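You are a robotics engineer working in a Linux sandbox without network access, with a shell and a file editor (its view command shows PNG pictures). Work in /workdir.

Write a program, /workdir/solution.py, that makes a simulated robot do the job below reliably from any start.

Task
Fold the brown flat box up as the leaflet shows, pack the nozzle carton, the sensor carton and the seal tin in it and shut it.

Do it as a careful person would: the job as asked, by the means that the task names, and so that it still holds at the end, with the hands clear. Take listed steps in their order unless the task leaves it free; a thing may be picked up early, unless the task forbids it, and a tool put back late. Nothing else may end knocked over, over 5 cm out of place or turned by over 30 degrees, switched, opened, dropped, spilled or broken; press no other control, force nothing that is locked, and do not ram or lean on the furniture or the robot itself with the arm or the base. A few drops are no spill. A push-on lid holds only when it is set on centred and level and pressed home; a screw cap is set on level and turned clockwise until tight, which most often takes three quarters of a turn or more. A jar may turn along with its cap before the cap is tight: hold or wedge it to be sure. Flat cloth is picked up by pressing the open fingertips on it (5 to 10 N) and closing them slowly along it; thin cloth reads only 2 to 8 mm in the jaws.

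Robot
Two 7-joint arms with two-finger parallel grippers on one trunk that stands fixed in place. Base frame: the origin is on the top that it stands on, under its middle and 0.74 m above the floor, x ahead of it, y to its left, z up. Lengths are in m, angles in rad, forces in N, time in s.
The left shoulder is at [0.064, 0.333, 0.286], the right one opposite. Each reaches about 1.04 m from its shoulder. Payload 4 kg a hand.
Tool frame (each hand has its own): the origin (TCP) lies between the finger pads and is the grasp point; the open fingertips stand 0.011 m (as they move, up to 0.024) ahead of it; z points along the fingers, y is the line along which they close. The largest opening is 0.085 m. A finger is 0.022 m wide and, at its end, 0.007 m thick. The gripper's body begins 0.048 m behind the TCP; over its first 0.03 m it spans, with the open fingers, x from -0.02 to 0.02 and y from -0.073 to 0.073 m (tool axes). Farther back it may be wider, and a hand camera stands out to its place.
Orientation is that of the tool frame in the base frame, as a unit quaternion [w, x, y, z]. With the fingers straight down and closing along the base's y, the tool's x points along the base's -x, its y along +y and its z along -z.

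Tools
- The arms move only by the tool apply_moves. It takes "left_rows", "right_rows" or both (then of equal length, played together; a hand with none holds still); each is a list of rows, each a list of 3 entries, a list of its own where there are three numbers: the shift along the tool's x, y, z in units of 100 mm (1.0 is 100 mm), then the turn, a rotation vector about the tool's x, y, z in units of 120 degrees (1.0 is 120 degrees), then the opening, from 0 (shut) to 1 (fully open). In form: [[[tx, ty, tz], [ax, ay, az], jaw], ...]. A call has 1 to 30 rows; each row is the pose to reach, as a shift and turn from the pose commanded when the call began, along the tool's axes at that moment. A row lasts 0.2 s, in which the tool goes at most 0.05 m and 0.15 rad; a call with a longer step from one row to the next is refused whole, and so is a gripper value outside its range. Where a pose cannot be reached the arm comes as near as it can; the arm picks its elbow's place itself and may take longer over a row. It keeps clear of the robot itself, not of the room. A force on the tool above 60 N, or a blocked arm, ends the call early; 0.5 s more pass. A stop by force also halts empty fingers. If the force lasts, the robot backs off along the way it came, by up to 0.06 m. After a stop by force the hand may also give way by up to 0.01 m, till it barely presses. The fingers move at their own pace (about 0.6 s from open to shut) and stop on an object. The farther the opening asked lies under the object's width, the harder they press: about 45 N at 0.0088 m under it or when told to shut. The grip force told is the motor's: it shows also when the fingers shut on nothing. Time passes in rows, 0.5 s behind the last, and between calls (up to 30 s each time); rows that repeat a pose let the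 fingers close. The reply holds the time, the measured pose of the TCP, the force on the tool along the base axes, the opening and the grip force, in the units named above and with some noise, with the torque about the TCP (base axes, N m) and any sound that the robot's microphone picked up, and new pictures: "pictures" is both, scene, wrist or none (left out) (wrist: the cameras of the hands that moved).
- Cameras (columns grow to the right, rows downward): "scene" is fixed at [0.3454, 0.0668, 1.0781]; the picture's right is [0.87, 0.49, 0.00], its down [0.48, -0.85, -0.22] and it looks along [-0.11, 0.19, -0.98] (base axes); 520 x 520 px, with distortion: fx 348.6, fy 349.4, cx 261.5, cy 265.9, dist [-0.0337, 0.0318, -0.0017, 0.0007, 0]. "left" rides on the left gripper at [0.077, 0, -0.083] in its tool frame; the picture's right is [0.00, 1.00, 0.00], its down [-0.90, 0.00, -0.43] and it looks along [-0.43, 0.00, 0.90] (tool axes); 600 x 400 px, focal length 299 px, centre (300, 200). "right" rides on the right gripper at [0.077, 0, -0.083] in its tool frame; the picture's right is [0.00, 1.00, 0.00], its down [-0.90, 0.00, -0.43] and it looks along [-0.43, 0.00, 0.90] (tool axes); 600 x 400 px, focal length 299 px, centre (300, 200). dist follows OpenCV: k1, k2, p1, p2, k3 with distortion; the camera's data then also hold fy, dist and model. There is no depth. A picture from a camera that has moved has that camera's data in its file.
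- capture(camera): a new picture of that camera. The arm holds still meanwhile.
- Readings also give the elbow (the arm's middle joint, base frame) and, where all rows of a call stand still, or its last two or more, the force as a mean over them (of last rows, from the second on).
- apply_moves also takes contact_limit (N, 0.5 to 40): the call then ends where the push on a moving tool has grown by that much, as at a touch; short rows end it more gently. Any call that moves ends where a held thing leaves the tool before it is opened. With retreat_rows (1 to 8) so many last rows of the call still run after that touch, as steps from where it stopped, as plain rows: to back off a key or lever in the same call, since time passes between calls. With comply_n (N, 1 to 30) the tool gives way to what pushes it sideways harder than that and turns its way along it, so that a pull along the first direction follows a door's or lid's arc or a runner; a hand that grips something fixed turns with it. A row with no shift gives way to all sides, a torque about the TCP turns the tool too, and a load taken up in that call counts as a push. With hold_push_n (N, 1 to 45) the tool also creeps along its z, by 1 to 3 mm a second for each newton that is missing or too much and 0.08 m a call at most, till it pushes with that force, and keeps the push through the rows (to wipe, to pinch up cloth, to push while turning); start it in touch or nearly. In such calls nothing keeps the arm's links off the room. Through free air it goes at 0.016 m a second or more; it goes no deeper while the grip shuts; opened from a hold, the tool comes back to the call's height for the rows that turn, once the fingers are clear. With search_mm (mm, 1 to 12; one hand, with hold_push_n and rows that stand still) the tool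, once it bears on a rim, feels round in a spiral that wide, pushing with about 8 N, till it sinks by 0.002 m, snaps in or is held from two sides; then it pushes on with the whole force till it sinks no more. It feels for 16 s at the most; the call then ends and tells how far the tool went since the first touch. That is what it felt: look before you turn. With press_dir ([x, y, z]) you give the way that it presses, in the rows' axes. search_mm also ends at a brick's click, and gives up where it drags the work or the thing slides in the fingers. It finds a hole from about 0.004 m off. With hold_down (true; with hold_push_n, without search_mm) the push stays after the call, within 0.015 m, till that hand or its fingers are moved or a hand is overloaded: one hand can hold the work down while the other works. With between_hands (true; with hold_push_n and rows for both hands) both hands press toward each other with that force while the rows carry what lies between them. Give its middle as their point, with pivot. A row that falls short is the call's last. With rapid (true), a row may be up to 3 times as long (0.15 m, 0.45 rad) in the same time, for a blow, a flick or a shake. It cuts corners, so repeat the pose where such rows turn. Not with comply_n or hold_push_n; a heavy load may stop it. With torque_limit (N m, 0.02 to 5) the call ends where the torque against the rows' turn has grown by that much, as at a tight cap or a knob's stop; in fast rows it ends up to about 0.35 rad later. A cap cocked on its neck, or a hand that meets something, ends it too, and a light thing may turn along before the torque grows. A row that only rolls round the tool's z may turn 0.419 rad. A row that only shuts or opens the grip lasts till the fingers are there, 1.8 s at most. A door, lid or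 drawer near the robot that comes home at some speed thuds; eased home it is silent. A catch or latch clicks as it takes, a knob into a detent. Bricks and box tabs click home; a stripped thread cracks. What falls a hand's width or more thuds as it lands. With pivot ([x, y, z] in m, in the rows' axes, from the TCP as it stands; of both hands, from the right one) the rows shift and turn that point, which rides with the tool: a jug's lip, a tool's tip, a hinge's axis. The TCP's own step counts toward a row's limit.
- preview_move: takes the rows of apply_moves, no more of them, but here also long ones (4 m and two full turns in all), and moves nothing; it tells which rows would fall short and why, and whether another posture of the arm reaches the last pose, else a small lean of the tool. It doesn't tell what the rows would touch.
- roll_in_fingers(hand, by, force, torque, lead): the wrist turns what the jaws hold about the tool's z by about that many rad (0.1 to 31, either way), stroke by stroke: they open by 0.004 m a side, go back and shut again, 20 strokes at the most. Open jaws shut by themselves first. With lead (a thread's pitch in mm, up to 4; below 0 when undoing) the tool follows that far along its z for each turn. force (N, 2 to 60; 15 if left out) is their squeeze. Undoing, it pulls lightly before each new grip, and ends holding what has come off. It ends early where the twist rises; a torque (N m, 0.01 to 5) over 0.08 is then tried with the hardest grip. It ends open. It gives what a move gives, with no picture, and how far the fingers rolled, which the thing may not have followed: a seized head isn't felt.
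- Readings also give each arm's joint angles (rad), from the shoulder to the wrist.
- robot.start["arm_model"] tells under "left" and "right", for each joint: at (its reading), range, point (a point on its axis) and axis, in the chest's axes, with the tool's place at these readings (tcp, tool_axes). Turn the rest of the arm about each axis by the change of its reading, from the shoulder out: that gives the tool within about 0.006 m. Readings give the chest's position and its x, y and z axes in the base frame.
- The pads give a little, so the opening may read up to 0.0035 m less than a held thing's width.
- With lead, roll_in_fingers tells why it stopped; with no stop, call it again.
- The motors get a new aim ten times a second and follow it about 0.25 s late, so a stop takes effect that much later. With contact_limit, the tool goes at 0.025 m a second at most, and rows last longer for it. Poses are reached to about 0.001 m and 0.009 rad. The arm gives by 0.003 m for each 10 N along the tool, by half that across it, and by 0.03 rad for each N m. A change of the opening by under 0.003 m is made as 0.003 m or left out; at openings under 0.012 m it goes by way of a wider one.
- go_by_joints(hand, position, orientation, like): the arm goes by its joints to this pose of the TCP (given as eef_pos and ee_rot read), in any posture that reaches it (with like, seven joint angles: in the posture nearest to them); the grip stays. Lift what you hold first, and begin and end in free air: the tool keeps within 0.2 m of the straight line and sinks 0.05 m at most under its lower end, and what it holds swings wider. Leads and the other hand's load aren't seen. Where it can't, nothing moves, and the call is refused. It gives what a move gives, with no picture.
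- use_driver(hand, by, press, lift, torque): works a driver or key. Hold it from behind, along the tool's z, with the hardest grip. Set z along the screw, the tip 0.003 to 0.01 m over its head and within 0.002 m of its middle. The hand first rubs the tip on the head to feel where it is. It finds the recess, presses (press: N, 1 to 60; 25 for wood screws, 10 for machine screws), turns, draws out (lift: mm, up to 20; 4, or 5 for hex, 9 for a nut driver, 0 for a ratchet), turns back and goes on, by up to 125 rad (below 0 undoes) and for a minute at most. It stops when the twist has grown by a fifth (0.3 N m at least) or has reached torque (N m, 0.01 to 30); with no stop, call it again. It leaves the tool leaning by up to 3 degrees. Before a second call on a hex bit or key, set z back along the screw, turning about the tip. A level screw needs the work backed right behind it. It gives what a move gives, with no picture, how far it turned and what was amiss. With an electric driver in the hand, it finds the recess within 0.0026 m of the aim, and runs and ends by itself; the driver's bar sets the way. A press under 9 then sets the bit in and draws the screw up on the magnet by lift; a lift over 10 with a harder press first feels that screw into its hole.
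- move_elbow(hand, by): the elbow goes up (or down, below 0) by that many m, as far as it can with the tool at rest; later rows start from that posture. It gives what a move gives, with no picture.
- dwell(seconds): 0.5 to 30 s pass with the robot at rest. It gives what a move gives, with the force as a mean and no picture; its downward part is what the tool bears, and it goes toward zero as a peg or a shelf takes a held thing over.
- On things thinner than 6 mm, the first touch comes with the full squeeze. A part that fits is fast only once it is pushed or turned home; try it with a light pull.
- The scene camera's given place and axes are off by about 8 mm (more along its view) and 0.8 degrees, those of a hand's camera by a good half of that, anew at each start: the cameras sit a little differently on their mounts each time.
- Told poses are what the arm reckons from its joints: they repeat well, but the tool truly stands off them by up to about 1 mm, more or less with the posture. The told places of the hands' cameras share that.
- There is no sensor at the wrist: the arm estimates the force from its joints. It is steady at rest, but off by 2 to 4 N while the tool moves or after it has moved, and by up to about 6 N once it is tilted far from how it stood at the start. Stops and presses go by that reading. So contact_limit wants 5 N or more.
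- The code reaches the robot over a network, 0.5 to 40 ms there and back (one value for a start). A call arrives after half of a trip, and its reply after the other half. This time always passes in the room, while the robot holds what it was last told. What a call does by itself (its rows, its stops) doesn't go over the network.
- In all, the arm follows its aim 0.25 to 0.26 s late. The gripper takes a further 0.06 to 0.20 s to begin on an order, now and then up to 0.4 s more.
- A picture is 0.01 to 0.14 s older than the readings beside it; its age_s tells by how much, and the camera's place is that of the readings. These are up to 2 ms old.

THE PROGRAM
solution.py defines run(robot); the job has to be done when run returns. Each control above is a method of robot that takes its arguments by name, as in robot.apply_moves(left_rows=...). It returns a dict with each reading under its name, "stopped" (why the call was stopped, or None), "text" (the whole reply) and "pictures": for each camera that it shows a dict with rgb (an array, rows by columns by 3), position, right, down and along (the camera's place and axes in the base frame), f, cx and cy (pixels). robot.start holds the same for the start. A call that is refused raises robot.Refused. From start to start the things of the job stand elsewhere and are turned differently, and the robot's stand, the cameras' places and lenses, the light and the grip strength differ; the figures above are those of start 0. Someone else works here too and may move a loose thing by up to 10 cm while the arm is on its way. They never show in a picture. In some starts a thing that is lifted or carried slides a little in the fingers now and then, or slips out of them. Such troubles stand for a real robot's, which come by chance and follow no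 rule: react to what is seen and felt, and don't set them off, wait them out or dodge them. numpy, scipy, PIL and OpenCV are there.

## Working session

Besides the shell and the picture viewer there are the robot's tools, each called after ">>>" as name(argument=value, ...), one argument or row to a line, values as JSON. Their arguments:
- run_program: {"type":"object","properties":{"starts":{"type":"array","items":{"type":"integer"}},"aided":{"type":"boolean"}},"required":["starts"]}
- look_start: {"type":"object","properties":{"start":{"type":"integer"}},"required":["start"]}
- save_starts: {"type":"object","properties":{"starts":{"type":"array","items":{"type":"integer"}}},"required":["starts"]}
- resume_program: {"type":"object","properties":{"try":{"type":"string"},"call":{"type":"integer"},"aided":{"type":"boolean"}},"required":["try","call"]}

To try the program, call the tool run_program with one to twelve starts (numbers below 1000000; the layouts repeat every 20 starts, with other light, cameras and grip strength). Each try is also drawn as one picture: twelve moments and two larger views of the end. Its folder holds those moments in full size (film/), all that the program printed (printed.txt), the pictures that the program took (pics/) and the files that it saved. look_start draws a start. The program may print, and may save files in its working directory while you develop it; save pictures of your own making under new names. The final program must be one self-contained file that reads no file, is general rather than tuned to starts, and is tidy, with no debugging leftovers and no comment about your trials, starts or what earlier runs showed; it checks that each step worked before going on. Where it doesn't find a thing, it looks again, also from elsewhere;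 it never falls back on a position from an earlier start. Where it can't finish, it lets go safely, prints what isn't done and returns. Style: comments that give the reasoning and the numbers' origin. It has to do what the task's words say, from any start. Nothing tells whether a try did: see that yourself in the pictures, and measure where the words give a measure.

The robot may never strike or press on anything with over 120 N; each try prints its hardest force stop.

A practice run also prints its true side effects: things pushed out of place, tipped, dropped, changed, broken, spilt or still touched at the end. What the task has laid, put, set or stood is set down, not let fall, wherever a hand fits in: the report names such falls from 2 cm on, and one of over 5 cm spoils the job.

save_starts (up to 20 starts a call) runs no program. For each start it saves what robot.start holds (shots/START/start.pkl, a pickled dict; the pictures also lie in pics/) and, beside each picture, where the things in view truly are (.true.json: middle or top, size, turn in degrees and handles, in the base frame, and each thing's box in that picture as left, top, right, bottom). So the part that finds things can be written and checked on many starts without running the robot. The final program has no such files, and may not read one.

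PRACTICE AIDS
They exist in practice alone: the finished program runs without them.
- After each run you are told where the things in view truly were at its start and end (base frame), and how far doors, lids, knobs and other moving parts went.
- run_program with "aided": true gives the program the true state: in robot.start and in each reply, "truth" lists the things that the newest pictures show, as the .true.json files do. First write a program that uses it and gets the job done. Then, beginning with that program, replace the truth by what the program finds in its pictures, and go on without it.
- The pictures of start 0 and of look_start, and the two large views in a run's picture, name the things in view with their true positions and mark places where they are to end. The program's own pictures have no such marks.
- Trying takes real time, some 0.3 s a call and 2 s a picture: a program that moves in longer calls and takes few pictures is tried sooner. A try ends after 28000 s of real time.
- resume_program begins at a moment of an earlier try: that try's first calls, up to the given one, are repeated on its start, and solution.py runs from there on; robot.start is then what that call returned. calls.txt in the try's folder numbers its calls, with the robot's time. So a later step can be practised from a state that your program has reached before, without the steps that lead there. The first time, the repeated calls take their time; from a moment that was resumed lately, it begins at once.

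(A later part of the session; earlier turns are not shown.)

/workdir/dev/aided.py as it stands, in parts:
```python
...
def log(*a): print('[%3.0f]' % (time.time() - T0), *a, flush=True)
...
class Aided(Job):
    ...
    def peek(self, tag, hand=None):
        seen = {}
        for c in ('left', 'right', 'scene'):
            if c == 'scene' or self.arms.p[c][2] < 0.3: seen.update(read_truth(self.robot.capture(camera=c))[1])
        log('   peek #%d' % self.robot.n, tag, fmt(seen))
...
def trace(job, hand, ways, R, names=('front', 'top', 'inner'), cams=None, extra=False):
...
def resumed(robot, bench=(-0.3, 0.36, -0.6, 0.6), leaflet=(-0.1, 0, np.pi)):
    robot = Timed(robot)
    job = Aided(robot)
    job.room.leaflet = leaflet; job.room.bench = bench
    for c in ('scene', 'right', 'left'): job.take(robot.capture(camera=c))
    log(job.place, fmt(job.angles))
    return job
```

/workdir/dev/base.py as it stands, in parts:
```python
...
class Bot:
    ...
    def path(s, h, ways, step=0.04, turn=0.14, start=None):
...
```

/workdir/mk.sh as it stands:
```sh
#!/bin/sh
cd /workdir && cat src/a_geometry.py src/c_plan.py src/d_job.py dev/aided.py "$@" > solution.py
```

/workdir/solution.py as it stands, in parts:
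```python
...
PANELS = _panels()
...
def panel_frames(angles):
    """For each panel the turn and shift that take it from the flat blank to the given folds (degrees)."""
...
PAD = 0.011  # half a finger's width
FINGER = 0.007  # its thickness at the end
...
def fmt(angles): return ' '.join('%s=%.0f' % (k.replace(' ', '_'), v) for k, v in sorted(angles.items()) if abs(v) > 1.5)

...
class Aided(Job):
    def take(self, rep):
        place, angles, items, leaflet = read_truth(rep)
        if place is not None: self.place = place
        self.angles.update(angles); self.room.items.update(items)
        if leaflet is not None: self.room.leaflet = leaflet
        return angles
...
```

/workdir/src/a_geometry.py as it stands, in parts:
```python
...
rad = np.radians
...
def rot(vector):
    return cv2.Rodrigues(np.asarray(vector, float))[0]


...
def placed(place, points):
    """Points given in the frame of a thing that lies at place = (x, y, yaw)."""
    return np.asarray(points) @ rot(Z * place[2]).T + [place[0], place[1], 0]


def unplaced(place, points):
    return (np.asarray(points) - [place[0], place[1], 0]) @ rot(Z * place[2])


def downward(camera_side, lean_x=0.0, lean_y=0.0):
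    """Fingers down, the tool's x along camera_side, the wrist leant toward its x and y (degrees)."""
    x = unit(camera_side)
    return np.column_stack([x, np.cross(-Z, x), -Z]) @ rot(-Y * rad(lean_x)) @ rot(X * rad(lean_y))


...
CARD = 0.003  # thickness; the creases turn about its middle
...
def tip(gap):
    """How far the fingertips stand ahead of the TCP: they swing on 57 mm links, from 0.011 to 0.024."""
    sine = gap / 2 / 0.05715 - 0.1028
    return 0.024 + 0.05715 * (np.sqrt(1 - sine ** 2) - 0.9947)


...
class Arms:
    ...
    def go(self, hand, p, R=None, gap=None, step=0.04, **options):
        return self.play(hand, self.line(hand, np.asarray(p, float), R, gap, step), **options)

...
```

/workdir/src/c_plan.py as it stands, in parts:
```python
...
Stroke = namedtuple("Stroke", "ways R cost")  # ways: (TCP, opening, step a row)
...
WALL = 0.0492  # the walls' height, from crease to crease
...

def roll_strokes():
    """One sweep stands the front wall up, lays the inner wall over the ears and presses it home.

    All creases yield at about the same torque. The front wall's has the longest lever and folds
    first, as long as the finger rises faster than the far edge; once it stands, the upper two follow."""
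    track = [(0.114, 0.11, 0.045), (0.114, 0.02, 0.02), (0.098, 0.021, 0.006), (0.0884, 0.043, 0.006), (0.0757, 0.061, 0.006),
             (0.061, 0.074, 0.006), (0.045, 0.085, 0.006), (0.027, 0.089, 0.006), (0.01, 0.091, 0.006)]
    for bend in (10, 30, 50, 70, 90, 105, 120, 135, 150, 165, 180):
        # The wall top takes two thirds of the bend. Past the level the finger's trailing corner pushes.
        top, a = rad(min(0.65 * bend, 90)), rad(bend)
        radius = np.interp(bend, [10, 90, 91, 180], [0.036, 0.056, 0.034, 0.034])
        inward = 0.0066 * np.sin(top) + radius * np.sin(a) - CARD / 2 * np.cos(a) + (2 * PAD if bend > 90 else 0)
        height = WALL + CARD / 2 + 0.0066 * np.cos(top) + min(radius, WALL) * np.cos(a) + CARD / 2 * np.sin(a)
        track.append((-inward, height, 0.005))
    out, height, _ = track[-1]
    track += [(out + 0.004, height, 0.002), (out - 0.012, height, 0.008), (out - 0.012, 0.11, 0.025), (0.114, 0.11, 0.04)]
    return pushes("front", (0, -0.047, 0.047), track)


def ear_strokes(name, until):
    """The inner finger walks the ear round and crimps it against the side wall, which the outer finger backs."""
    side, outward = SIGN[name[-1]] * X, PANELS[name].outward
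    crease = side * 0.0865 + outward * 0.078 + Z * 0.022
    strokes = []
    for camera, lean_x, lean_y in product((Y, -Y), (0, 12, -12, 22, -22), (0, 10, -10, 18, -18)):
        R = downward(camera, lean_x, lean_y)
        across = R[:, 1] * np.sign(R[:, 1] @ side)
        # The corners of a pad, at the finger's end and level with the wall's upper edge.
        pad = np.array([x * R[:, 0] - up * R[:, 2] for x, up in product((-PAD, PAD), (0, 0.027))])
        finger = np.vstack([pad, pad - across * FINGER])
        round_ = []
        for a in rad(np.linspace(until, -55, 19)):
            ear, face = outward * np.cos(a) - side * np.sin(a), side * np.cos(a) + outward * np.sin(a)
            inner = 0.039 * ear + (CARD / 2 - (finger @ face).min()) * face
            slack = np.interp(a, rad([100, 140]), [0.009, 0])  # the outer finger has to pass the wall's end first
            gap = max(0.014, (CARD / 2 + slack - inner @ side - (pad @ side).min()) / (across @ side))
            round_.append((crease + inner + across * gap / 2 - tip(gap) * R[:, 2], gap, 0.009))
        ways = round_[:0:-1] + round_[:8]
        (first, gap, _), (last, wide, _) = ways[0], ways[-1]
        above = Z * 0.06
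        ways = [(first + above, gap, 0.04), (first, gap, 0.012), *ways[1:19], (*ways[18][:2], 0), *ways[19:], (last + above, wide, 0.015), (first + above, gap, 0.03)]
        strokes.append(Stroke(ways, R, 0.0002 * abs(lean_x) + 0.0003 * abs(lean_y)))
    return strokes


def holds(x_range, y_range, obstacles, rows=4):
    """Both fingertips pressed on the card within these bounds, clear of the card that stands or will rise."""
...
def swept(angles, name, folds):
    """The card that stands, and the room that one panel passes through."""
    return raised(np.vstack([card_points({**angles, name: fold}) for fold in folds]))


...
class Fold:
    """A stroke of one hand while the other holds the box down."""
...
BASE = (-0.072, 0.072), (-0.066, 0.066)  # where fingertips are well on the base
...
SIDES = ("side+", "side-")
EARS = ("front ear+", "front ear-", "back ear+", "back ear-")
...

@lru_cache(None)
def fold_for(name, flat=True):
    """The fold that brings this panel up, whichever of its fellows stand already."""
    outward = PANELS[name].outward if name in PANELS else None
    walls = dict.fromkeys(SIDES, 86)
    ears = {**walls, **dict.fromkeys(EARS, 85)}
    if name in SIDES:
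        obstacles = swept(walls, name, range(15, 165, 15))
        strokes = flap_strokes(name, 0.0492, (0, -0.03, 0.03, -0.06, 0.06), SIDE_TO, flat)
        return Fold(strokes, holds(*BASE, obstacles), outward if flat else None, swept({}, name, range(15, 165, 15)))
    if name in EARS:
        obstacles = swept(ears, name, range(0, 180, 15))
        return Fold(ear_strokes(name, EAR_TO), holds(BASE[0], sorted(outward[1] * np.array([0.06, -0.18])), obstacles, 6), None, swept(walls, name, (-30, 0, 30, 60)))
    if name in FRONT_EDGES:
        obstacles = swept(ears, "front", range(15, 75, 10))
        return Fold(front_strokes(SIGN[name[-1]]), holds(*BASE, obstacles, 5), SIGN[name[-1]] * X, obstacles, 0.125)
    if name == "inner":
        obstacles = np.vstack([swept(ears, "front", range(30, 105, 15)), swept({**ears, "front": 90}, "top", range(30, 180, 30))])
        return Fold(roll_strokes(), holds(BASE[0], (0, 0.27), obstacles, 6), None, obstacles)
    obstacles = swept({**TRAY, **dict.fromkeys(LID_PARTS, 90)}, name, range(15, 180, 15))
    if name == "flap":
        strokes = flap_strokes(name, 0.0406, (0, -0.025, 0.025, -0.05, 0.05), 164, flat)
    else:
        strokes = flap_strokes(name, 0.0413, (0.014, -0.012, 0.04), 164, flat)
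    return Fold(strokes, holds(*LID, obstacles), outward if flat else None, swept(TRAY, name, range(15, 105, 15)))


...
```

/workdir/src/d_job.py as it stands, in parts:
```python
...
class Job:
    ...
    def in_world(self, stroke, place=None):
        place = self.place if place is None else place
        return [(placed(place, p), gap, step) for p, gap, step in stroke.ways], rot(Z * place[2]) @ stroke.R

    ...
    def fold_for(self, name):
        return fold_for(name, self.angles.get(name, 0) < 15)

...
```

```bash
cd /workdir && cut -c1-190 runs/036_start2/printed.txt | head -44
```

```text
[184] [ 0.2529 -0.0756 -0.0055] back_ear+=-41 back_ear-=-42 front_ear+=-41 front_ear-=-42 side+=90 side-=93
[198] fold front ear+ right score 0.0200 margin 0.0200 lean [ 0.  0. -1.] [ 0.  0. -1.] hold [-0.072  0.146  0.011] at [ 0.13  -0.097  0.046]
[226]    hold force [-1.2  2.5 26.1] -0.6 give 0.0095
[257]    pause #9 [ 0.0812 -0.0415  0.0462] give [ 0.0011 -0.     -0.0001] [-1.9 -1.1 -0.1] 0.0156 
[277]    !! #13 stopped in row 4 (left hand): the held thing left the tool; the commanded pose is now the measured one
[283]    look #16 t=261 [ 0.2529 -0.0753 -0.0049] back_ear+=-41 back_ear-=-42 front_ear+=86 front_ear-=-42 side+=87 side-=93 
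[283] fold back ear- left score 0.0200 margin 0.0200 lean [ 0.  0. -1.] [ 0.  0. -1.] hold [ 0.072 -0.146  0.011] at [-0.13   0.097  0.046]
[293]    hold force [-3.6 -0.9 28.8] -1.0 give 0.0097
[320]    pause #22 [-0.0799  0.0413  0.0463] give [ 0.0002 -0.0001  0.    ] [ 0.4 -0.5 -0.8] 0.0136 
[339]    !! #26 stopped in row 4 (right hand): the held thing left the tool; the commanded pose is now the measured one
[344]    look #29 t=299 [ 0.2537 -0.0754 -0.0067] back_ear+=-41 back_ear-=86 front_ear+=86 front_ear-=-42 side+=87 side-=88 
[344] fold back ear+ left score 0.0176 margin 0.0200 lean [ 0.  0. -1.] [-0.15  0.15 -0.98] hold [ 0.051 -0.159  0.013] at [0.13  0.097 0.046]
[353]    hold force [-3.4  1.4 30.9] -0.7 give 0.0095
[372]    pause #34 [0.0803 0.0425 0.0466] give [0.0002 0.001  0.0003] [ 0.2 -0.3 -1.1] 0.0161 
[392]    !! #38 stopped in row 3 (right hand): the held thing left the tool; the commanded pose is now the measured one
[398]    look #41 t=336 [ 0.2521 -0.0763  0.0004] back_ear+=85 back_ear-=86 front_ear+=86 front_ear-=-42 side+=86 side-=88 
[399] fold front ear- right score 0.0140 margin 0.0184 lean [ 0.   -0.37 -0.93] [ 0.  0. -1.] hold [0.072 0.146 0.011] at [-0.13  -0.088  0.045]
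[408]    hold force [-3.3 -0.1 21.7] -4.2 give 0.0099
[433]    pause #47 [-0.0792 -0.033   0.0443] give [-0.0002 -0.     -0.0002] [ 0.8 -1.4 -1.1] 0.0184 
[452]    !! #51 stopped in row 4 (left hand): the held thing left the tool; the commanded pose is now the measured one
[457]    look #54 t=374 [ 0.2535 -0.0762  0.0036] back_ear+=85 back_ear-=86 front_ear+=86 front_ear-=84 side+=86 side-=86 
[458] fold front+ right score 0.0111 margin 0.0200 lean [ 0.  0. -1.] [-0.   -0.21 -0.98] hold [-0.013 -0.029  0.013] at [ 0.101 -0.17   0.023]
[465]    hold force [-1.5  5.4 19.5] -1.8 give 0.0099
[476]    give 0.0050 [11.6 -4.4 -0.6]
[498]    !! #64 stopped in row 3 (left hand): the held thing left the tool; the commanded pose is now the measured one
[504]    look #67 t=406 [ 0.2523 -0.0776 -0.0166] back_ear+=85 back_ear-=86 front=24 front_ear+=86 front_ear-=84 side+=86 side-=86 
[508] fold inner right score 0.0156 margin 0.0200 lean [-0.17  0.   -0.98] [ 0.  0. -1.] hold [-0.024  0.155  0.011] at [ 0.051 -0.19   0.046]
[514]    hold force [-2.9  1.8 27.9] -1.0 give 0.0094
[523]   #72 [ 0.0506 -0.2069  0.1348] give [-0.6 -0.4 -0.1] [ 1.2 -0.9  0.3] 0.0 front=? top=1 inner=1 front ear+=86 front ear-=? side+=? side-=86 
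[526]   #74 [ 0.0504 -0.2074  0.0449] give [-0.8 -0.9  0. ] [ 0.1 -0.9  1.2] 0.0 front=24 top=1 inner=1 front ear+=86 front ear-=? side+=? side-=? 
[529]   #76 [ 0.0509 -0.1911  0.0461] give [-0.3 -0.5  0.2] [-0.7 -1.1 -0.7] 0.0 front=24 top=1 inner=1 front ear+=86 front ear-=? side+=? side-=? 
[533]    TILT 1
[533]   #78 [ 0.0508 -0.1817  0.0689] give [-0.3 -0.7  1. ] [-1.1 -1.2 -2.6] 0.0 front=32 top=1 inner=1 front ear+=86 front ear-=? side+=? side-=? 
[536]    TILT 1
[536]   #80 [ 0.051  -0.1691  0.0861] give [-0.1 -0.9  0.2] [-2.1 -2.  -1.9] 0.0 front=40 top=3 inner=3 front ear+=86 front ear-=84 side+=? side-=? 
[539]    TILT 1
[539]   #82 [ 0.0502 -0.1546  0.0993] give [-1.  -1.   0.4] [ 1.3 -3.1 -1.3] 0.0 front=49 top=5 inner=4 front ear+=86 front ear-=84 side+=? side-=? 
[543]    TILT 2
[543]   #84 [ 0.0506 -0.1385  0.1101] give [-0.6 -0.9  0.2] [ 0.  -4.3 -1.5] 0.0 front=57 top=6 inner=6 front ear+=86 front ear-=85 side+=? side-=? 
[547]    TILT 2
[547]   #86 [ 0.0505 -0.1202  0.114 ] give [-0.7 -0.6  0.1] [ 0.7 -3.1 -0.4] 0.0 front=68 top=7 inner=6 front ear+=87 front ear-=87 side+=? side-=? 
[550]    TILT 2
[550]   #88 [ 0.0502 -0.1036  0.1157] give [-0.9 -1.  -0.2] [-0.1 -4.2 -0.4] 0.0 front=77 top=7 inner=6 front ear+=88 front ear-=88 side+=? side-=? 
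[555]    TILT 2
```

```bash
cd /workdir && ls runs/036_start2/pics | tail -14; ls runs/036_start2/film; tail -22 runs/036_start2/calls.txt | head -12
```

```text
232_right.json
232_right.png
234_right.json
234_right.png
236_right.json
236_right.png
238_right.json
238_right.png
240_right.json
240_right.png
242_right.json
242_right.png
249_left.json
249_left.png
00_120s.png
01_135s.png
02_155s.png
03_184s.png
04_204s.png
05_227s.png
06_259s.png
07_291s.png
08_324s.png
09_383s.png
10_428s.png
11_455s.png
191 438.9 s apply_moves
192 439.0 s capture
193 439.9 s apply_moves
194 439.9 s capture
195 440.8 s apply_moves
196 440.9 s capture
197 441.8 s apply_moves
198 441.8 s capture
199 442.9 s apply_moves
200 443.0 s capture
201 444.1 s apply_moves
202 444.1 s capture
```

View /workdir/runs/036_start2/film.png

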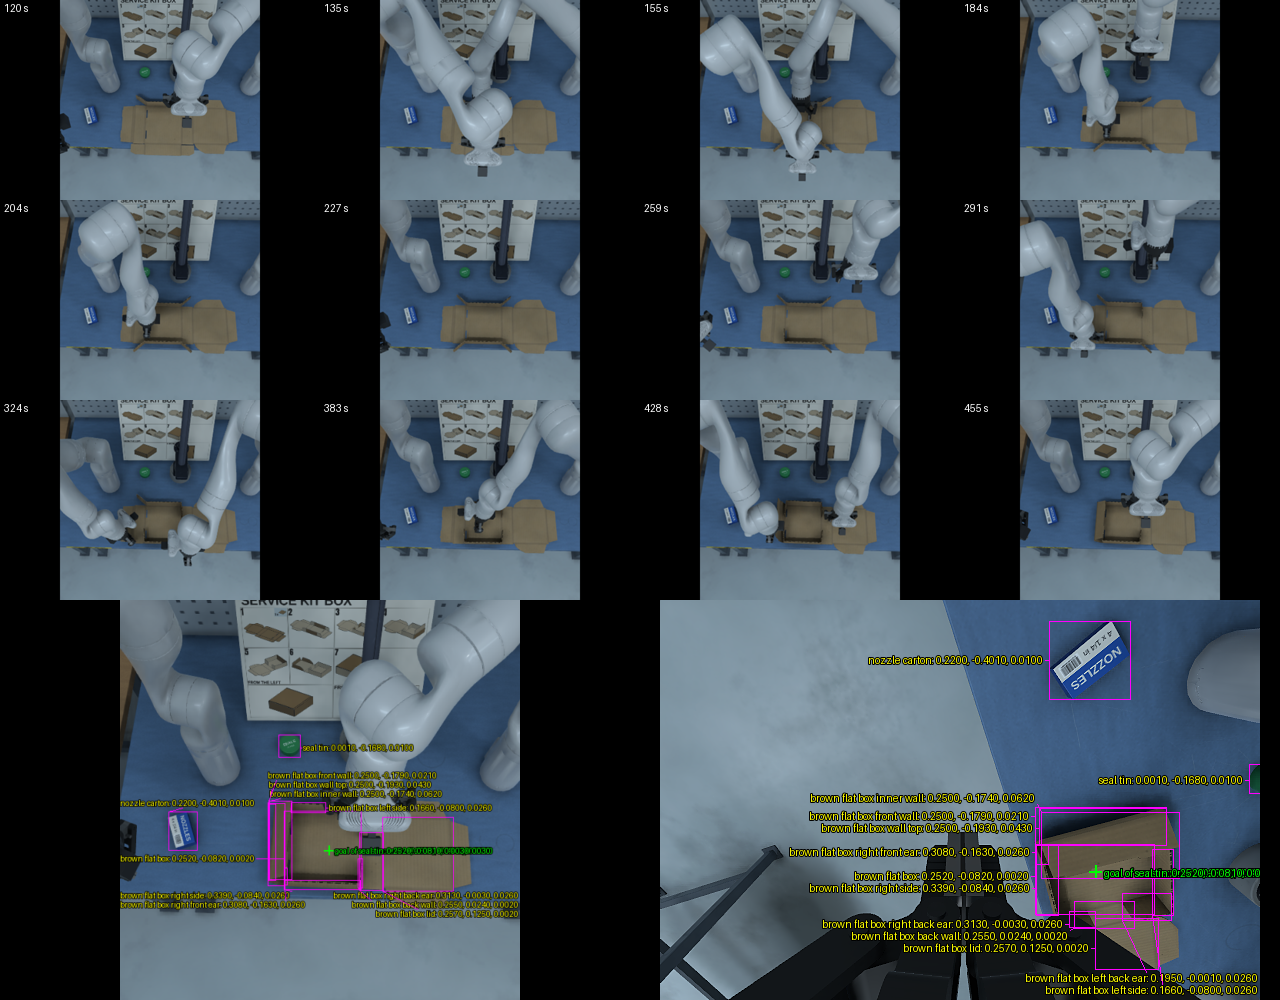

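```bash
cd /workdir && cat > dev/t15.py <<'E'
def run(robot):
    job = resumed(robot); arms = job.arms
    hand = 'right'
    R = arms.R[hand]; p0 = unplaced(job.place, arms.p[hand]); log(p0)
    arms.p[hand] = arms.p[hand] - np.array([0, 0.0012, 0.0011])
    W = lambda pts: [(placed(job.place, [p0[0], y, z]), 0.0, 0.003) for y, z in pts]
    trace(job, hand, W([(-0.049, 0.0465), (-0.053, 0.047), (-0.057, 0.048), (-0.061, 0.049), (-0.065, 0.050), (-0.069, 0.050), (-0.073, 0.050), (-0.073, 0.047), (-0.073, 0.044), (-0.06, 0.046), (-0.045, 0.05), (-0.045, 0.11)]), R,
          names=('front', 'top', 'inner', 'front ear+', 'side+'))
E
./mk.sh dev/t15.py
```

```text
(no output)
```

>>> resume_program(
  try="runs/036_start2",
  call=194,
  aided=true,
)

```text
start 2: the program ran to its end; ended at 456 s after 27 calls; force stops 0; side effects: kit box back is still touched; kit box lid is still touched; picture: runs/037_start2/film.png
truly, at the start (base frame, m): brown flat box middle [0.218, -0.082, 0.002], turned -4.0 degrees; nozzle carton middle [0.22, -0.401, 0.01], turned 21.0 degrees; brown flat box inside top [0.218, -0.08, 0.003], turned -4.0 degrees; seal tin middle [0.001, -0.168, 0.01], turned 114.0 degrees; brown flat box right front ear middle [0.321, -0.198, 0.002], turned to -0.0 degrees (shut 90.0, open 0.0); brown flat box right back ear middle [0.337, 0.015, 0.002], turned to 0.0 degrees (shut 90.0, open 0.0); brown flat box right lid wing middle [0.335, 0.12, 0.002], turned to 0.0 degrees (shut 90.0, open 0.0); brown flat box right side middle [0.329, -0.091, 0.002], turned to 0.0 degrees (shut 90.0, open 0.0); brown flat box inner wall middle [0.206, -0.243, 0.002], turned to 0.0 degrees (shut 90.0, open 0.0); brown flat box wall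 top middle [0.208, -0.216, 0.002], turned to -0.0 degrees (shut 90.0, open 0.0); brown flat box front wall middle [0.21, -0.188, 0.002], turned to -0.0 degrees (shut 90.0, open 0.0); brown flat box back wall middle [0.227, 0.024, 0.002], turned to -0.0 degrees (shut 90.0, open 0.0); brown flat box lid middle [0.234, 0.125, 0.002], turned to 0.0 degrees (shut 90.0, open 0.0)
truly, at the end (base frame, m): brown flat box middle [0.252, -0.086, 0.002], turned -2.0 degrees; nozzle carton middle [0.22, -0.401, 0.01], turned 21.0 degrees; brown flat box inside top [0.252, -0.085, 0.003], turned -2.0 degrees; seal tin middle [0.001, -0.168, 0.01], turned 114.0 degrees; brown flat box lid middle [0.259, 0.121, 0.001], turned to 0.1 degrees (shut 90.0, open 0.0); brown flat box back wall middle [0.256, 0.02, 0.002], turned to -0.1 degrees (shut 90.0, open 0.0); brown flat box left back ear middle [0.196, -0.004, 0.026], turned to 86.3 degrees (shut 90.0, open 0.0); brown flat box inner wall middle [0.249, -0.177, 0.061], turned to 34.5 degrees (shut 90.0, open 0.0); brown flat box left lid wing middle [0.159, 0.127, 0.002], turned to 0.5 degrees (shut 90.0, open 0.0); brown flat box right front ear middle [0.306, -0.168, 0.026], turned to 87.6 degrees (shut 90.0, open 0.0); brown flat box right side middle [0.338, -0.09, 0.026], turned to 90.4 degrees (shut 90.0, open 0.0); brown flat box wall top middle [0.248, -0.197, 0.043], turned to 56.7 degrees (shut 90.0, open 0.0); brown flat box right back ear middle [0.314, -0.008, 0.026], turned to 84.9 degrees (shut 90.0, open 0.0); brown flat box front wall middle [0.248, -0.183, 0.021], turned to 51.5 degrees (shut 90.0, open 0.0); brown flat box right lid wing middle [0.36, 0.12, 0.002], turned to 0.3 degrees (shut 90.0, open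 0.0); brown flat box lid flap middle [0.263, 0.217, 0.002], turned to 0.0 degrees (shut 90.0, open 0.0)
truly, parts that move: brown flat box right front ear turns from 90 (shut) to 0 (open) degrees: -0 at the start, -41.3 to 165.5 on the way, 87.6 at the end; brown flat box right back ear turns from 90 (shut) to 0 (open) degrees: 0 at the start, -41.3 to 165.8 on the way, 84.9 at the end; brown flat box right lid wing turns from 90 (shut) to 0 (open) degrees: 0 at the start, 0 to 0.3 on the way, 0.3 at the end; brown flat box right side turns from 90 (shut) to 0 (open) degrees: 0 at the start, 0 to 91.8 on the way, 90.4 at the end; brown flat box inner wall turns from 90 (shut) to 0 (open) degrees: 0 at the start, -0.1 to 62.1 on the way, 34.5 at the end; brown flat box wall top turns from 90 (shut) to 0 (open) degrees: -0 at the start, -0.3 to 98.1 on the way, 56.7 at the end; brown flat box front wall turns from 90 (shut) to 0 (open) degrees: -0 at the start, -0.1 to 90.7 on the way, 51.5 at the end; brown flat box back wall turns from 90 (shut) to 0 (open) degrees: -0 at the start, -0.7 to 5.1 on the way, -0.1 at the end
[400] [ 0.2524 -0.0778 -0.0164] back_ear+=85 back_ear-=86 front=90 front_ear+=91 inner=47 side+=90 side-=90 top=98
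[400] [ 0.0506 -0.0445  0.0478]
[402]   #5 [ 0.0508 -0.0468  0.0468] give [0.3 2.2 0.3] [-1.   6.   0.7] 0.0 front=90 top=98 inner=51 front ear+=90 side+=90 
[405]   #7 [ 0.0507 -0.0511  0.047 ] give [0.1 1.9 0. ] [-0.8  6.4 -0.9] 0.0 front=89 top=98 inner=58 front ear+=? side+=90 
[408]   #9 [ 0.0507 -0.0539  0.0488] give [0.2 3.1 0.8] [ 0.3  7.5 -0.8] 0.0 front=89 top=97 inner=62 front ear+=90 side+=90 
[411]   #11 [ 0.0505 -0.0565  0.0501] give [-0.   4.5  1.1] [-1.3 10.   0.6] 0.0 front=89 top=97 inner=62 front ear+=90 side+=90 
[414]   #13 [ 0.0509 -0.06    0.0517] give [0.4 5.  1.7] [-0.4 12.   0.8] 0.0 front=89 top=97 inner=62 front ear+=90 side+=90 
[416]   #15 [ 0.0507 -0.0629  0.0529] give [0.2 6.1 2.9] [-1.6 12.4  4.9] 0.0 front=89 top=97 inner=62 front ear+=90 side+=90 
[419]   #17 [ 0.0509 -0.0653  0.0534] give [0.5 7.7 3.4] [-3.4 16.9  5.2] 0.0 front=89 top=97 inner=62 front ear+=90 side+=90 
[422]   #19 [ 0.0509 -0.0653  0.0533] give [0.5 7.7 6.3] [-4.2 15.5 13.2] 0.0 front=89 top=97 inner=62 front ear+=90 side+=90 
[425]   #21 [ 0.0518 -0.0648  0.0518] give [1.4 8.2 7.8] [-2.8 16.  16.7] 0.0 front=89 top=97 inner=62 front ear+=90 side+=90 
[430]   #23 [ 0.0502 -0.0602  0.0469] give [-0.3 -0.2  0.9] [-0.5  0.4  2.8] 0.0 front=89 top=97 inner=59 front ear+=90 side+=90 
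[435]   #25 [ 0.0498 -0.0454  0.0503] give [-0.8 -0.4  0.3] [-0.1 -1.8  0.6] 0.0 front=87 top=86 inner=48 front ear+=90 side+=90 
[446]   #27 [ 0.0506 -0.0452  0.1104] give [ 0.  -0.2  0.4] [-0.9 -0.2 -1.8] 0.0 front=52 top=57 inner=34 front ear+=88 side+=90
```

```bash
cd /workdir && ls runs/037_start2/pics | tail -32 | grep png; python - <<'E'
from PIL import Image
import glob
fs=sorted(glob.glob('runs/037_start2/pics/*.png'))
print(fs[-16:])
L=[f for f in fs if 'left' in f][-1]; Rr=[f for f in fs if 'right' in f][-8]
im=Image.new('RGB',(1200,400)); im.paste(Image.open(L),(0,0)); im.paste(Image.open(Rr),(600,0)); im=im.resize((1800,600),Image.LANCZOS); im.save('pics/v1.png')
E
```

```text
232_right.png
233_scene.png
234_right.png
235_left.png
237_right.png
239_right.png
241_right.png
243_right.png
245_right.png
247_right.png
249_right.png
251_right.png
253_right.png
255_right.png
257_right.png
259_right.png
['runs/037_start2/pics/232_right.png', 'runs/037_start2/pics/233_scene.png', 'runs/037_start2/pics/234_right.png', 'runs/037_start2/pics/235_left.png', 'runs/037_start2/pics/237_right.png', 'runs/037_start2/pics/239_right.png', 'runs/037_start2/pics/241_right.png', 'runs/037_start2/pics/243_right.png', 'runs/037_start2/pics/245_right.png', 'runs/037_start2/pics/247_right.png', 'runs/037_start2/pics/249_right.png', 'runs/037_start2/pics/251_right.png', 'runs/037_start2/pics/253_right.png', 'runs/037_start2/pics/255_right.png', 'runs/037_start2/pics/257_right.png', 'runs/037_start2/pics/259_right.png']
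```

View /workdir/pics/v1.png

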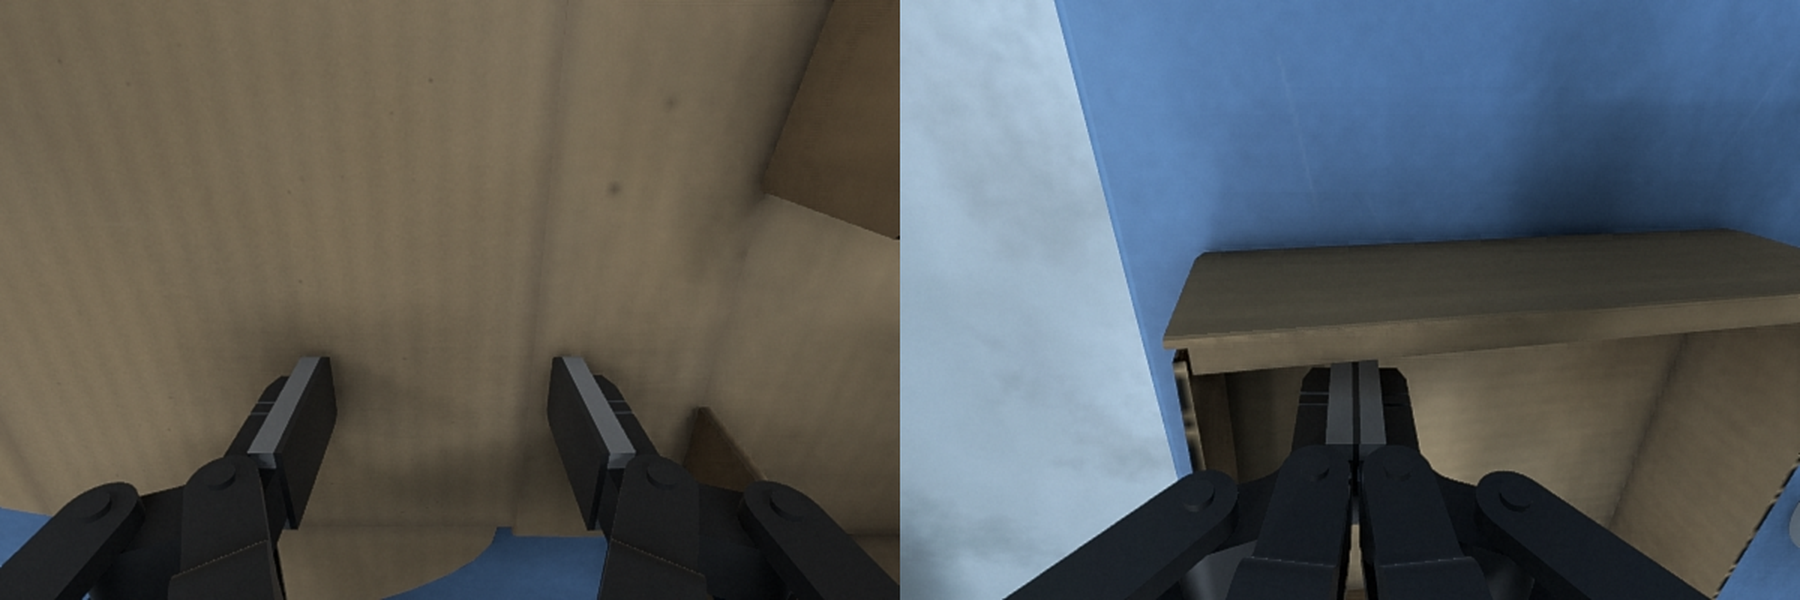

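```bash
cd /workdir && cat > dev/t15.py <<'E'
def clinch_ways(spot=0.0):
    track = [(0.0, 0.12, 0.07, 0.04), (0.0, 0.075, 0.07, 0.012), (0.012, 0.068, 0.07, 0.005), (0.025, 0.062, 0.07, 0.005), (0.036, 0.057, 0.07, 0.005), (0.044, 0.052, 0.07, 0.005)]
    for bend in (105, 120, 135, 150):
        a = rad(bend)
        u = 0.0066 + 0.036 * np.sin(a) - CARD / 2 * np.cos(a)
        track.append((u, 0.0498 + 0.036 * np.cos(a) + CARD / 2 * np.sin(a), u + np.interp(bend, [105, 150], [0.015, 0.003]), 0.005))
    h = track[-1][1]
    for u in (0.021, 0.017, 0.013, 0.009):
        track.append((u, h, u + 0.0025, 0.003))
    ways = [(np.array([spot, -0.0815 + u - gap / 2, height + tip(gap)]), gap, step) for u, height, gap, step in track]
    c = np.array([spot, -0.0815 + 0.0033, h + tip(0.01)])
    ways += [(c, 0.0, 0.003), (c, 0.0, 0.003), (c, 0.035, 0.003), (c + Z * 0.07, 0.035, 0.02)]
    return ways
def run(robot):
    job = resumed(robot); arms = job.arms
    hand = 'right'
    p0 = unplaced(job.place, arms.p[hand])
    arms.go(hand, placed(job.place, p0 + [0, 0.012, 0.005]), step=0.006)
    arms.go(hand, placed(job.place, p0 + [0, 0.012, 0.12]), step=0.02)
    job.peek('free')
    ways = [(placed(job.place, p), g, s) for p, g, s in clinch_ways()]
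    R = rot(Z * job.place[2]) @ downward(X)
    arms.go(hand, ways[0][0] + Z * 0.03, R, ways[0][1])
    trace(job, hand, ways, R, names=('front', 'top', 'inner', 'front ear+', 'side+'))
    job.peek('end')
E
./mk.sh dev/t15.py
```

```text
(no output)
```

>>> resume_program(
  try="runs/036_start2",
  call=194,
  aided=true,
)

```text
start 2: the program ran to its end; ended at 469 s after 49 calls; force stops 0; side effects: kit box back is still touched; kit box lid is still touched; picture: runs/038_start2/film.png
truly, at the start (base frame, m): brown flat box middle [0.218, -0.082, 0.002], turned -4.0 degrees; nozzle carton middle [0.22, -0.401, 0.01], turned 21.0 degrees; brown flat box inside top [0.218, -0.08, 0.003], turned -4.0 degrees; seal tin middle [0.001, -0.168, 0.01], turned 114.0 degrees; brown flat box right front ear middle [0.321, -0.198, 0.002], turned to -0.0 degrees (shut 90.0, open 0.0); brown flat box right back ear middle [0.337, 0.015, 0.002], turned to 0.0 degrees (shut 90.0, open 0.0); brown flat box right lid wing middle [0.335, 0.12, 0.002], turned to 0.0 degrees (shut 90.0, open 0.0); brown flat box right side middle [0.329, -0.091, 0.002], turned to 0.0 degrees (shut 90.0, open 0.0); brown flat box inner wall middle [0.206, -0.243, 0.002], turned to 0.0 degrees (shut 90.0, open 0.0); brown flat box wall top middle [0.208, -0.216, 0.002], turned to -0.0 degrees (shut 90.0, open 0.0); brown flat box front wall middle [0.21, -0.188, 0.002], turned to -0.0 degrees (shut 90.0, open 0.0); brown flat box back wall middle [0.227, 0.024, 0.002], turned to -0.0 degrees (shut 90.0, open 0.0); brown flat box lid middle [0.234, 0.125, 0.002], turned to 0.0 degrees (shut 90.0, open 0.0)
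truly, at the end (base frame, m): brown flat box middle [0.252, -0.062, 0.002], turned -1.0 degrees; nozzle carton middle [0.22, -0.401, 0.01], turned 21.0 degrees; brown flat box inside top [0.252, -0.06, 0.003], turned -1.0 degrees; seal tin middle [0.001, -0.168, 0.01], turned 114.0 degrees; brown flat box back wall middle [0.253, 0.044, 0.002], turned to -0.0 degrees (shut 90.0, open 0.0); brown flat box inner wall middle [0.249, -0.181, 0.048], turned to 3.1 degrees (shut 90.0, open 0.0); brown flat box left back ear middle [0.194, 0.019, 0.026], turned to 85.9 degrees (shut 90.0, open 0.0); brown flat box lid middle [0.255, 0.145, 0.002], turned to 0.0 degrees (shut 90.0, open 0.0); brown flat box wall top middle [0.249, -0.189, 0.022], turned to 83.6 degrees (shut 90.0, open 0.0); brown flat box right back ear middle [0.312, 0.018, 0.026], turned to 84.5 degrees (shut 90.0, open 0.0); brown flat box front wall middle [0.25, -0.167, 0.01], turned to 20.3 degrees (shut 90.0, open 0.0); brown flat box right front ear middle [0.307, -0.143, 0.026], turned to 86.1 degrees (shut 90.0, open 0.0); brown flat box left front ear middle [0.193, -0.142, 0.026], turned to 84.7 degrees (shut 90.0, open 0.0); brown flat box left lid wing middle [0.154, 0.15, 0.002], turned to 1.2 degrees (shut 90.0, open 0.0); brown flat box right lid wing middle [0.356, 0.146, 0.002], turned to 1.1 degrees (shut 90.0, open 0.0); brown flat box right side middle [0.338, -0.064, 0.026], turned to 90.1 degrees (shut 90.0, open 0.0)
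truly, parts that move: brown flat box right front ear turns from 90 (shut) to 0 (open) degrees: -0 at the start, -0 to 99.2 on the way, 86.1 at the end; brown flat box right back ear turns from 90 (shut) to 0 (open) degrees: 0 at the start, 0 to 84.9 on the way, 84.5 at the end; brown flat box right lid wing turns from 90 (shut) to 0 (open) degrees: 0 at the start, 0 to 1.1 on the way, 1.1 at the end; brown flat box right side turns from 90 (shut) to 0 (open) degrees: 0 at the start, 0 to 92 on the way, 90.1 at the end; brown flat box inner wall turns from 90 (shut) to 0 (open) degrees: 0 at the start, -18.4 to 46.7 on the way, 3.1 at the end; brown flat box wall top turns from 90 (shut) to 0 (open) degrees: -0 at the start, -0 to 142.8 on the way, 83.6 at the end; brown flat box front wall turns from 90 (shut) to 0 (open) degrees: -0 at the start, -0.2 to 90.1 on the way, 20.3 at the end; brown flat box back wall turns from 90 (shut) to 0 (open) degrees: -0 at the start, -0.1 to -0 on the way, -0 at the end
e+=? 
[ 20]   #13 [ 0.0002 -0.1183  0.0905] give [ 0.1 -1.8 -0.8] [-0.4  0.2  1.3] 0.0704 front=50 top=54 inner=21 front ear+=88 side+=90 
[ 22]   #15 [-0.0002 -0.1061  0.0836] give [-0.3 -1.6 -0.7] [ 0.5 -1.5 -0.5] 0.0704 front=50 top=54 inner=21 front ear+=88 side+=90 
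[ 26]   #17 [-0.0001 -0.0938  0.0768] give [-0.2 -2.3 -1.5] [ 0.5 -1.8  0.4] 0.0704 front=50 top=54 inner=21 front ear+=88 side+=90 
[ 28]   #19 [-0.     -0.0819  0.073 ] give [-0.1 -1.4 -0.3] [ 0.2 -1.2 -0.1] 0.0704 front=50 top=54 inner=21 front ear+=88 side+=90 
[ 30]   #21 [-0.0004 -0.0743  0.0672] give [-0.4 -1.8 -1.1] [-0.3 -1.3  1.4] 0.0704 front=50 top=? inner=21 front ear+=88 side+=90 
[ 33]   #23 [ 0.0001 -0.0728  0.064 ] give [ 0.  -4.7  2.4] [ 0.9 -5.8 10.4] 0.0575 front=50 top=92 inner=24 front ear+=88 side+=90 
[ 35]   #25 [ 0.0001 -0.076   0.0621] give [-0.1 -8.3  7.9] [  1.2 -13.6  26. ] 0.052 front=47 top=106 inner=8 front ear+=88 side+=91 
[ 39]   #27 [-0.     -0.0827  0.058 ] give [ -0.3 -14.3  10.1] [  4.8 -23.4  35.6] 0.0439 front=42 top=131 inner=-18 front ear+=88 side+=91 
[ 43]   #29 [-0.0016 -0.0834  0.0472] give [ -1.8 -13.4   4.2] [  1.5 -21.1  19. ] 0.032 front=18 top=136 inner=-10 front ear+=88 side+=92 
[ 45]    !! #30 stopped in row 1 (right hand): the held thing left the tool; the commanded pose is now the measured one
[ 48]   #32 [-0.0003 -0.0734  0.0433] give [-0.3 -1.2 -0.1] [-2.3 -5.4  2.3] 0.0237 front=8 top=142 inner=13 front ear+=99 side+=91 
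[ 51]   #34 [-0.0003 -0.0739  0.0435] give [-0.3  0.3 -0. ] [ 0.  -1.5  1.7] 0.0196 front=5 top=142 inner=13 front ear+=96 side+=90 
[ 54]   #36 [-0.0002 -0.0751  0.0444] give [-0.2  1.1  0.8] [-1.2  0.5  1.7] 0.0161 front=0 top=140 inner=12 front ear+=89 side+=90 
[ 57]   #38 [-0.0001 -0.0755  0.0452] give [-0.1  2.7  1.5] [-2.8  2.9  6.8] 0.0147 front=0 top=140 inner=11 front ear+=89 side+=90 
[ 61]   #40 [-0.     -0.0756  0.048 ] give [0.  2.6 4.3] [-2.5  2.8 14.1] 0.012 front=0 top=142 inner=5 front ear+=87 side+=90 
[ 64]   #42 [-0.     -0.0756  0.048 ] give [0.  2.6 4.3] [-2.6  2.8 14.1] 0.012 front=0 top=143 inner=4 front ear+=87 side+=90 
[ 69]   #44 [-0.0002 -0.0767  0.0514] give [-0.2  1.5  7.7] [-0.4 -0.4  2.1] 0.0347 front=3 top=122 inner=7 front ear+=86 side+=90 
[ 72]   #46 [-0.0002 -0.0782  0.1127] give [-0.2 -0.  -1. ] [ 0.3  0.2 -1.7] 0.0347 front=20 top=84 inner=3 front ear+=86 side+=90 
[ 74]    peek #49 end back_ear+=84 back_ear-=86 front=20 front_ear+=86 front_ear-=85 inner=3 side+=90 top=84
```

```bash
cd /workdir && python - <<'E'
s=open('src/c_plan.py').read()
a=s.index('def roll_strokes'); b=s.index('def ear_strokes')
s=s[:a]+'''def on_inner_wall(front, top, inner, radius):
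    """The y and z of a point on the inner wall's outer face."""
    R, t = panel_frames({"front": front, "top": top, "inner": inner})["inner"]
    return (R @ (PANELS["inner"].crease - Y * radius - Z * CARD / 2) + t)[1:]


def roll_strokes(front, top, inner):
    """One finger stands the front wall up and lays the inner wall over the ears; then both pinch it home.

    All creases yield at about the same torque. The front wall's has the longest lever and folds
    first, as long as the finger rises faster than the far edge; then the wall top's, till it lies
    on the ears; then the inner wall's."""
    top, inner = max(top, 7), max(inner, 6)
    states = [(f, top, inner) for f in np.linspace(front - 12, 90, 9)]
    bends = [b for b in (30, 50, 70, 85, 100, 115, 130, 142, 152) if b > top + inner]
    states += [(90, min(b - max(inner, 12), 97), max(b - 97, inner, 12)) for b in bends]
    track = []
    for state in states:
        slope = sum(state)
        y, z = on_inner_wall(*state, np.interp(slope, [120, 180, 181], [0.033, 0.042, 0.035]))
        if slope < 90:
            y, z = on_inner_wall(*state, WALL) - [0, 0.016]
        # Past the level it is the pad that pushes, no longer the finger's back; the outer finger closes in.
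        pad = y - FINGER * (slope <= 180)
        track.append((pad, z, 0.06 if slope < 185 else pad + 0.083 + np.interp(slope, [190, 240], [0.012, 0.002]), 0.006))
    (pad, z, gap, _), (_, low, _, _) = track[0], track[-1]
    track = [(pad - 0.004, 0.115, gap, 0.045), (pad - 0.004, z, gap, 0.02)] + track[1:]
    track += [(-0.0845 + gap, low, gap, 0.003) for gap in (0.022, 0.018, 0.014)]
    strokes = []
    for spot, camera, lean in product((0, -0.04, 0.04), (X, -X), (0, 10, -10, 20, -20)):
        R = downward(camera, lean)
        ways = [(np.array([spot, pad - gap / 2, z + PAD * abs(R[2, 0])]) - tip(gap) * R[:, 2], gap, step)
                for pad, z, gap, step in track]
        pinch = ways[-1][0] * [1, 0, 1] - Y * 0.0782
        ways += [(pinch, 0.0, 0.003), (pinch, 0.0, 0.003), (pinch, 0.035, 0.003), (pinch + Z * 0.08, 0.035, 0.02)]
        strokes.append(Stroke(ways, R, 0.0003 * abs(lean) + 0.03 * abs(spot)))
    return strokes


'''+s[b:]
s=s.replace('''    if name == "inner":
        obstacles = np.vstack([swept(ears, "front", range(30, 105, 15)), swept({**ears, "front": 90}, "top", range(30, 180, 30))])
        return Fold(roll_strokes(), holds(BASE[0], (0, 0.27), obstacles, 6), None, obstacles)
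''','')
s=s.replace('''@lru_cache(None)
def pinches''','''@lru_cache(None)
def roll_for(front, top, inner):
    ears = {**dict.fromkeys(SIDES, 86), **dict.fromkeys(EARS, 85)}
    obstacles = np.vstack([swept(ears, "front", range(30, 105, 15)), swept({**ears, "front": 90}, "top", range(30, 180, 30))])
    return Fold(roll_strokes(front, top, inner), holds(BASE[0], (0, 0.115), obstacles, 5), None, obstacles)


@lru_cache(None)
def pinches''')
open('src/c_plan.py','w').write(s)
s=open('src/d_job.py').read()
s=s.replace("        return fold_for(name, self","        if name == \"inner\":\n            return roll_for(*(max(round(self.angles.get(n, 0)), low) for n, low in ((\"front\", 22), (\"top\", 0), (\"inner\", 0))))\n        return fold_for(name, self")
open('src/d_job.py','w').write(s)
E
cat > dev/t15.py <<'E'
def run(robot):
    job = resumed(robot); arms = job.arms
    hand = 'right'
    p0 = unplaced(job.place, arms.p[hand])
    arms.go(hand, placed(job.place, p0 + [0, 0.012, 0.005]), step=0.006)
    arms.go(hand, placed(job.place, p0 + [0, 0.012, 0.12]), step=0.02)
    for c in ('scene', 'left', 'right'): job.take(job.robot.capture(camera=c))
    log(job.place, fmt(job.angles))
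    stroke = roll_strokes(*[job.angles[n] for n in ('front', 'top', 'inner')])[0]
    ways, R = job.in_world(stroke)
    arms.go(hand, ways[0][0] + Z * 0.03, R, ways[0][1])
    trace(job, hand, ways, R, names=('front', 'top', 'inner', 'front ear+', 'side+'))
    job.peek('end')
E
./mk.sh dev/t15.py; python - <<'E'
import sys; sys.path.insert(0,'/workdir')
from solution import *
for st in ((22,0,0),(50,54,21)):
    print(st)
    for p,g,s in roll_strokes(*st)[0].ways: print('  pad %.4f tipz %.4f gap %.4f'%(p[1]+g/2+0.0815,p[2]-tip(g),g))
E
```

```text
(22, 0, 0)
  pad -0.1116 tipz 0.1150 gap 0.0600
  pad -0.1116 tipz 0.0138 gap 0.0600
  pad -0.1012 tipz 0.0309 gap 0.0600
  pad -0.0919 tipz 0.0465 gap 0.0600
  pad -0.0800 tipz 0.0603 gap 0.0600
  pad -0.0659 tipz 0.0719 gap 0.0600
  pad -0.0500 tipz 0.0808 gap 0.0600
  pad -0.0328 tipz 0.0868 gap 0.0600
  pad -0.0157 tipz 0.0896 gap 0.0600
  pad -0.0002 tipz 0.0897 gap 0.0600
  pad 0.0102 tipz 0.0863 gap 0.0600
  pad 0.0237 tipz 0.0802 gap 0.0600
  pad 0.0347 tipz 0.0689 gap 0.0600
  pad 0.0403 tipz 0.0577 gap 0.0600
  pad 0.0413 tipz 0.0463 gap 0.0548
  pad 0.0389 tipz 0.0365 gap 0.0494
  pad 0.0343 tipz 0.0285 gap 0.0418
  pad 0.0293 tipz 0.0232 gap 0.0344
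  pad 0.0243 tipz 0.0197 gap 0.0278
  pad 0.0190 tipz 0.0197 gap 0.0220
  pad 0.0150 tipz 0.0197 gap 0.0180
  pad 0.0110 tipz 0.0197 gap 0.0140
  pad 0.0033 tipz 0.0200 gap 0.0000
  pad 0.0033 tipz 0.0200 gap 0.0000
  pad 0.0208 tipz 0.0209 gap 0.0350
  pad 0.0208 tipz 0.1009 gap 0.0350
(50, 54, 21)
  pad -0.0380 tipz 0.1150 gap 0.0600
  pad -0.0380 tipz 0.0693 gap 0.0600
  pad -0.0262 tipz 0.0720 gap 0.0600
  pad -0.0175 tipz 0.0744 gap 0.0600
  pad -0.0086 tipz 0.0759 gap 0.0600
  pad 0.0006 tipz 0.0762 gap 0.0600
  pad 0.0098 tipz 0.0754 gap 0.0600
  pad 0.0189 tipz 0.0735 gap 0.0600
  pad 0.0278 tipz 0.0704 gap 0.0600
  pad 0.0363 tipz 0.0663 gap 0.0600
  pad 0.0399 tipz 0.0587 gap 0.0600
  pad 0.0412 tipz 0.0474 gap 0.0547
  pad 0.0389 tipz 0.0368 gap 0.0494
  pad 0.0343 tipz 0.0285 gap 0.0418
  pad 0.0293 tipz 0.0232 gap 0.0344
  pad 0.0243 tipz 0.0197 gap 0.0278
  pad 0.0190 tipz 0.0197 gap 0.0220
  pad 0.0150 tipz 0.0197 gap 0.0180
  pad 0.0110 tipz 0.0197 gap 0.0140
  pad 0.0033 tipz 0.0200 gap 0.0000
  pad 0.0033 tipz 0.0200 gap 0.0000
  pad 0.0208 tipz 0.0209 gap 0.0350
  pad 0.0208 tipz 0.1009 gap 0.0350
```

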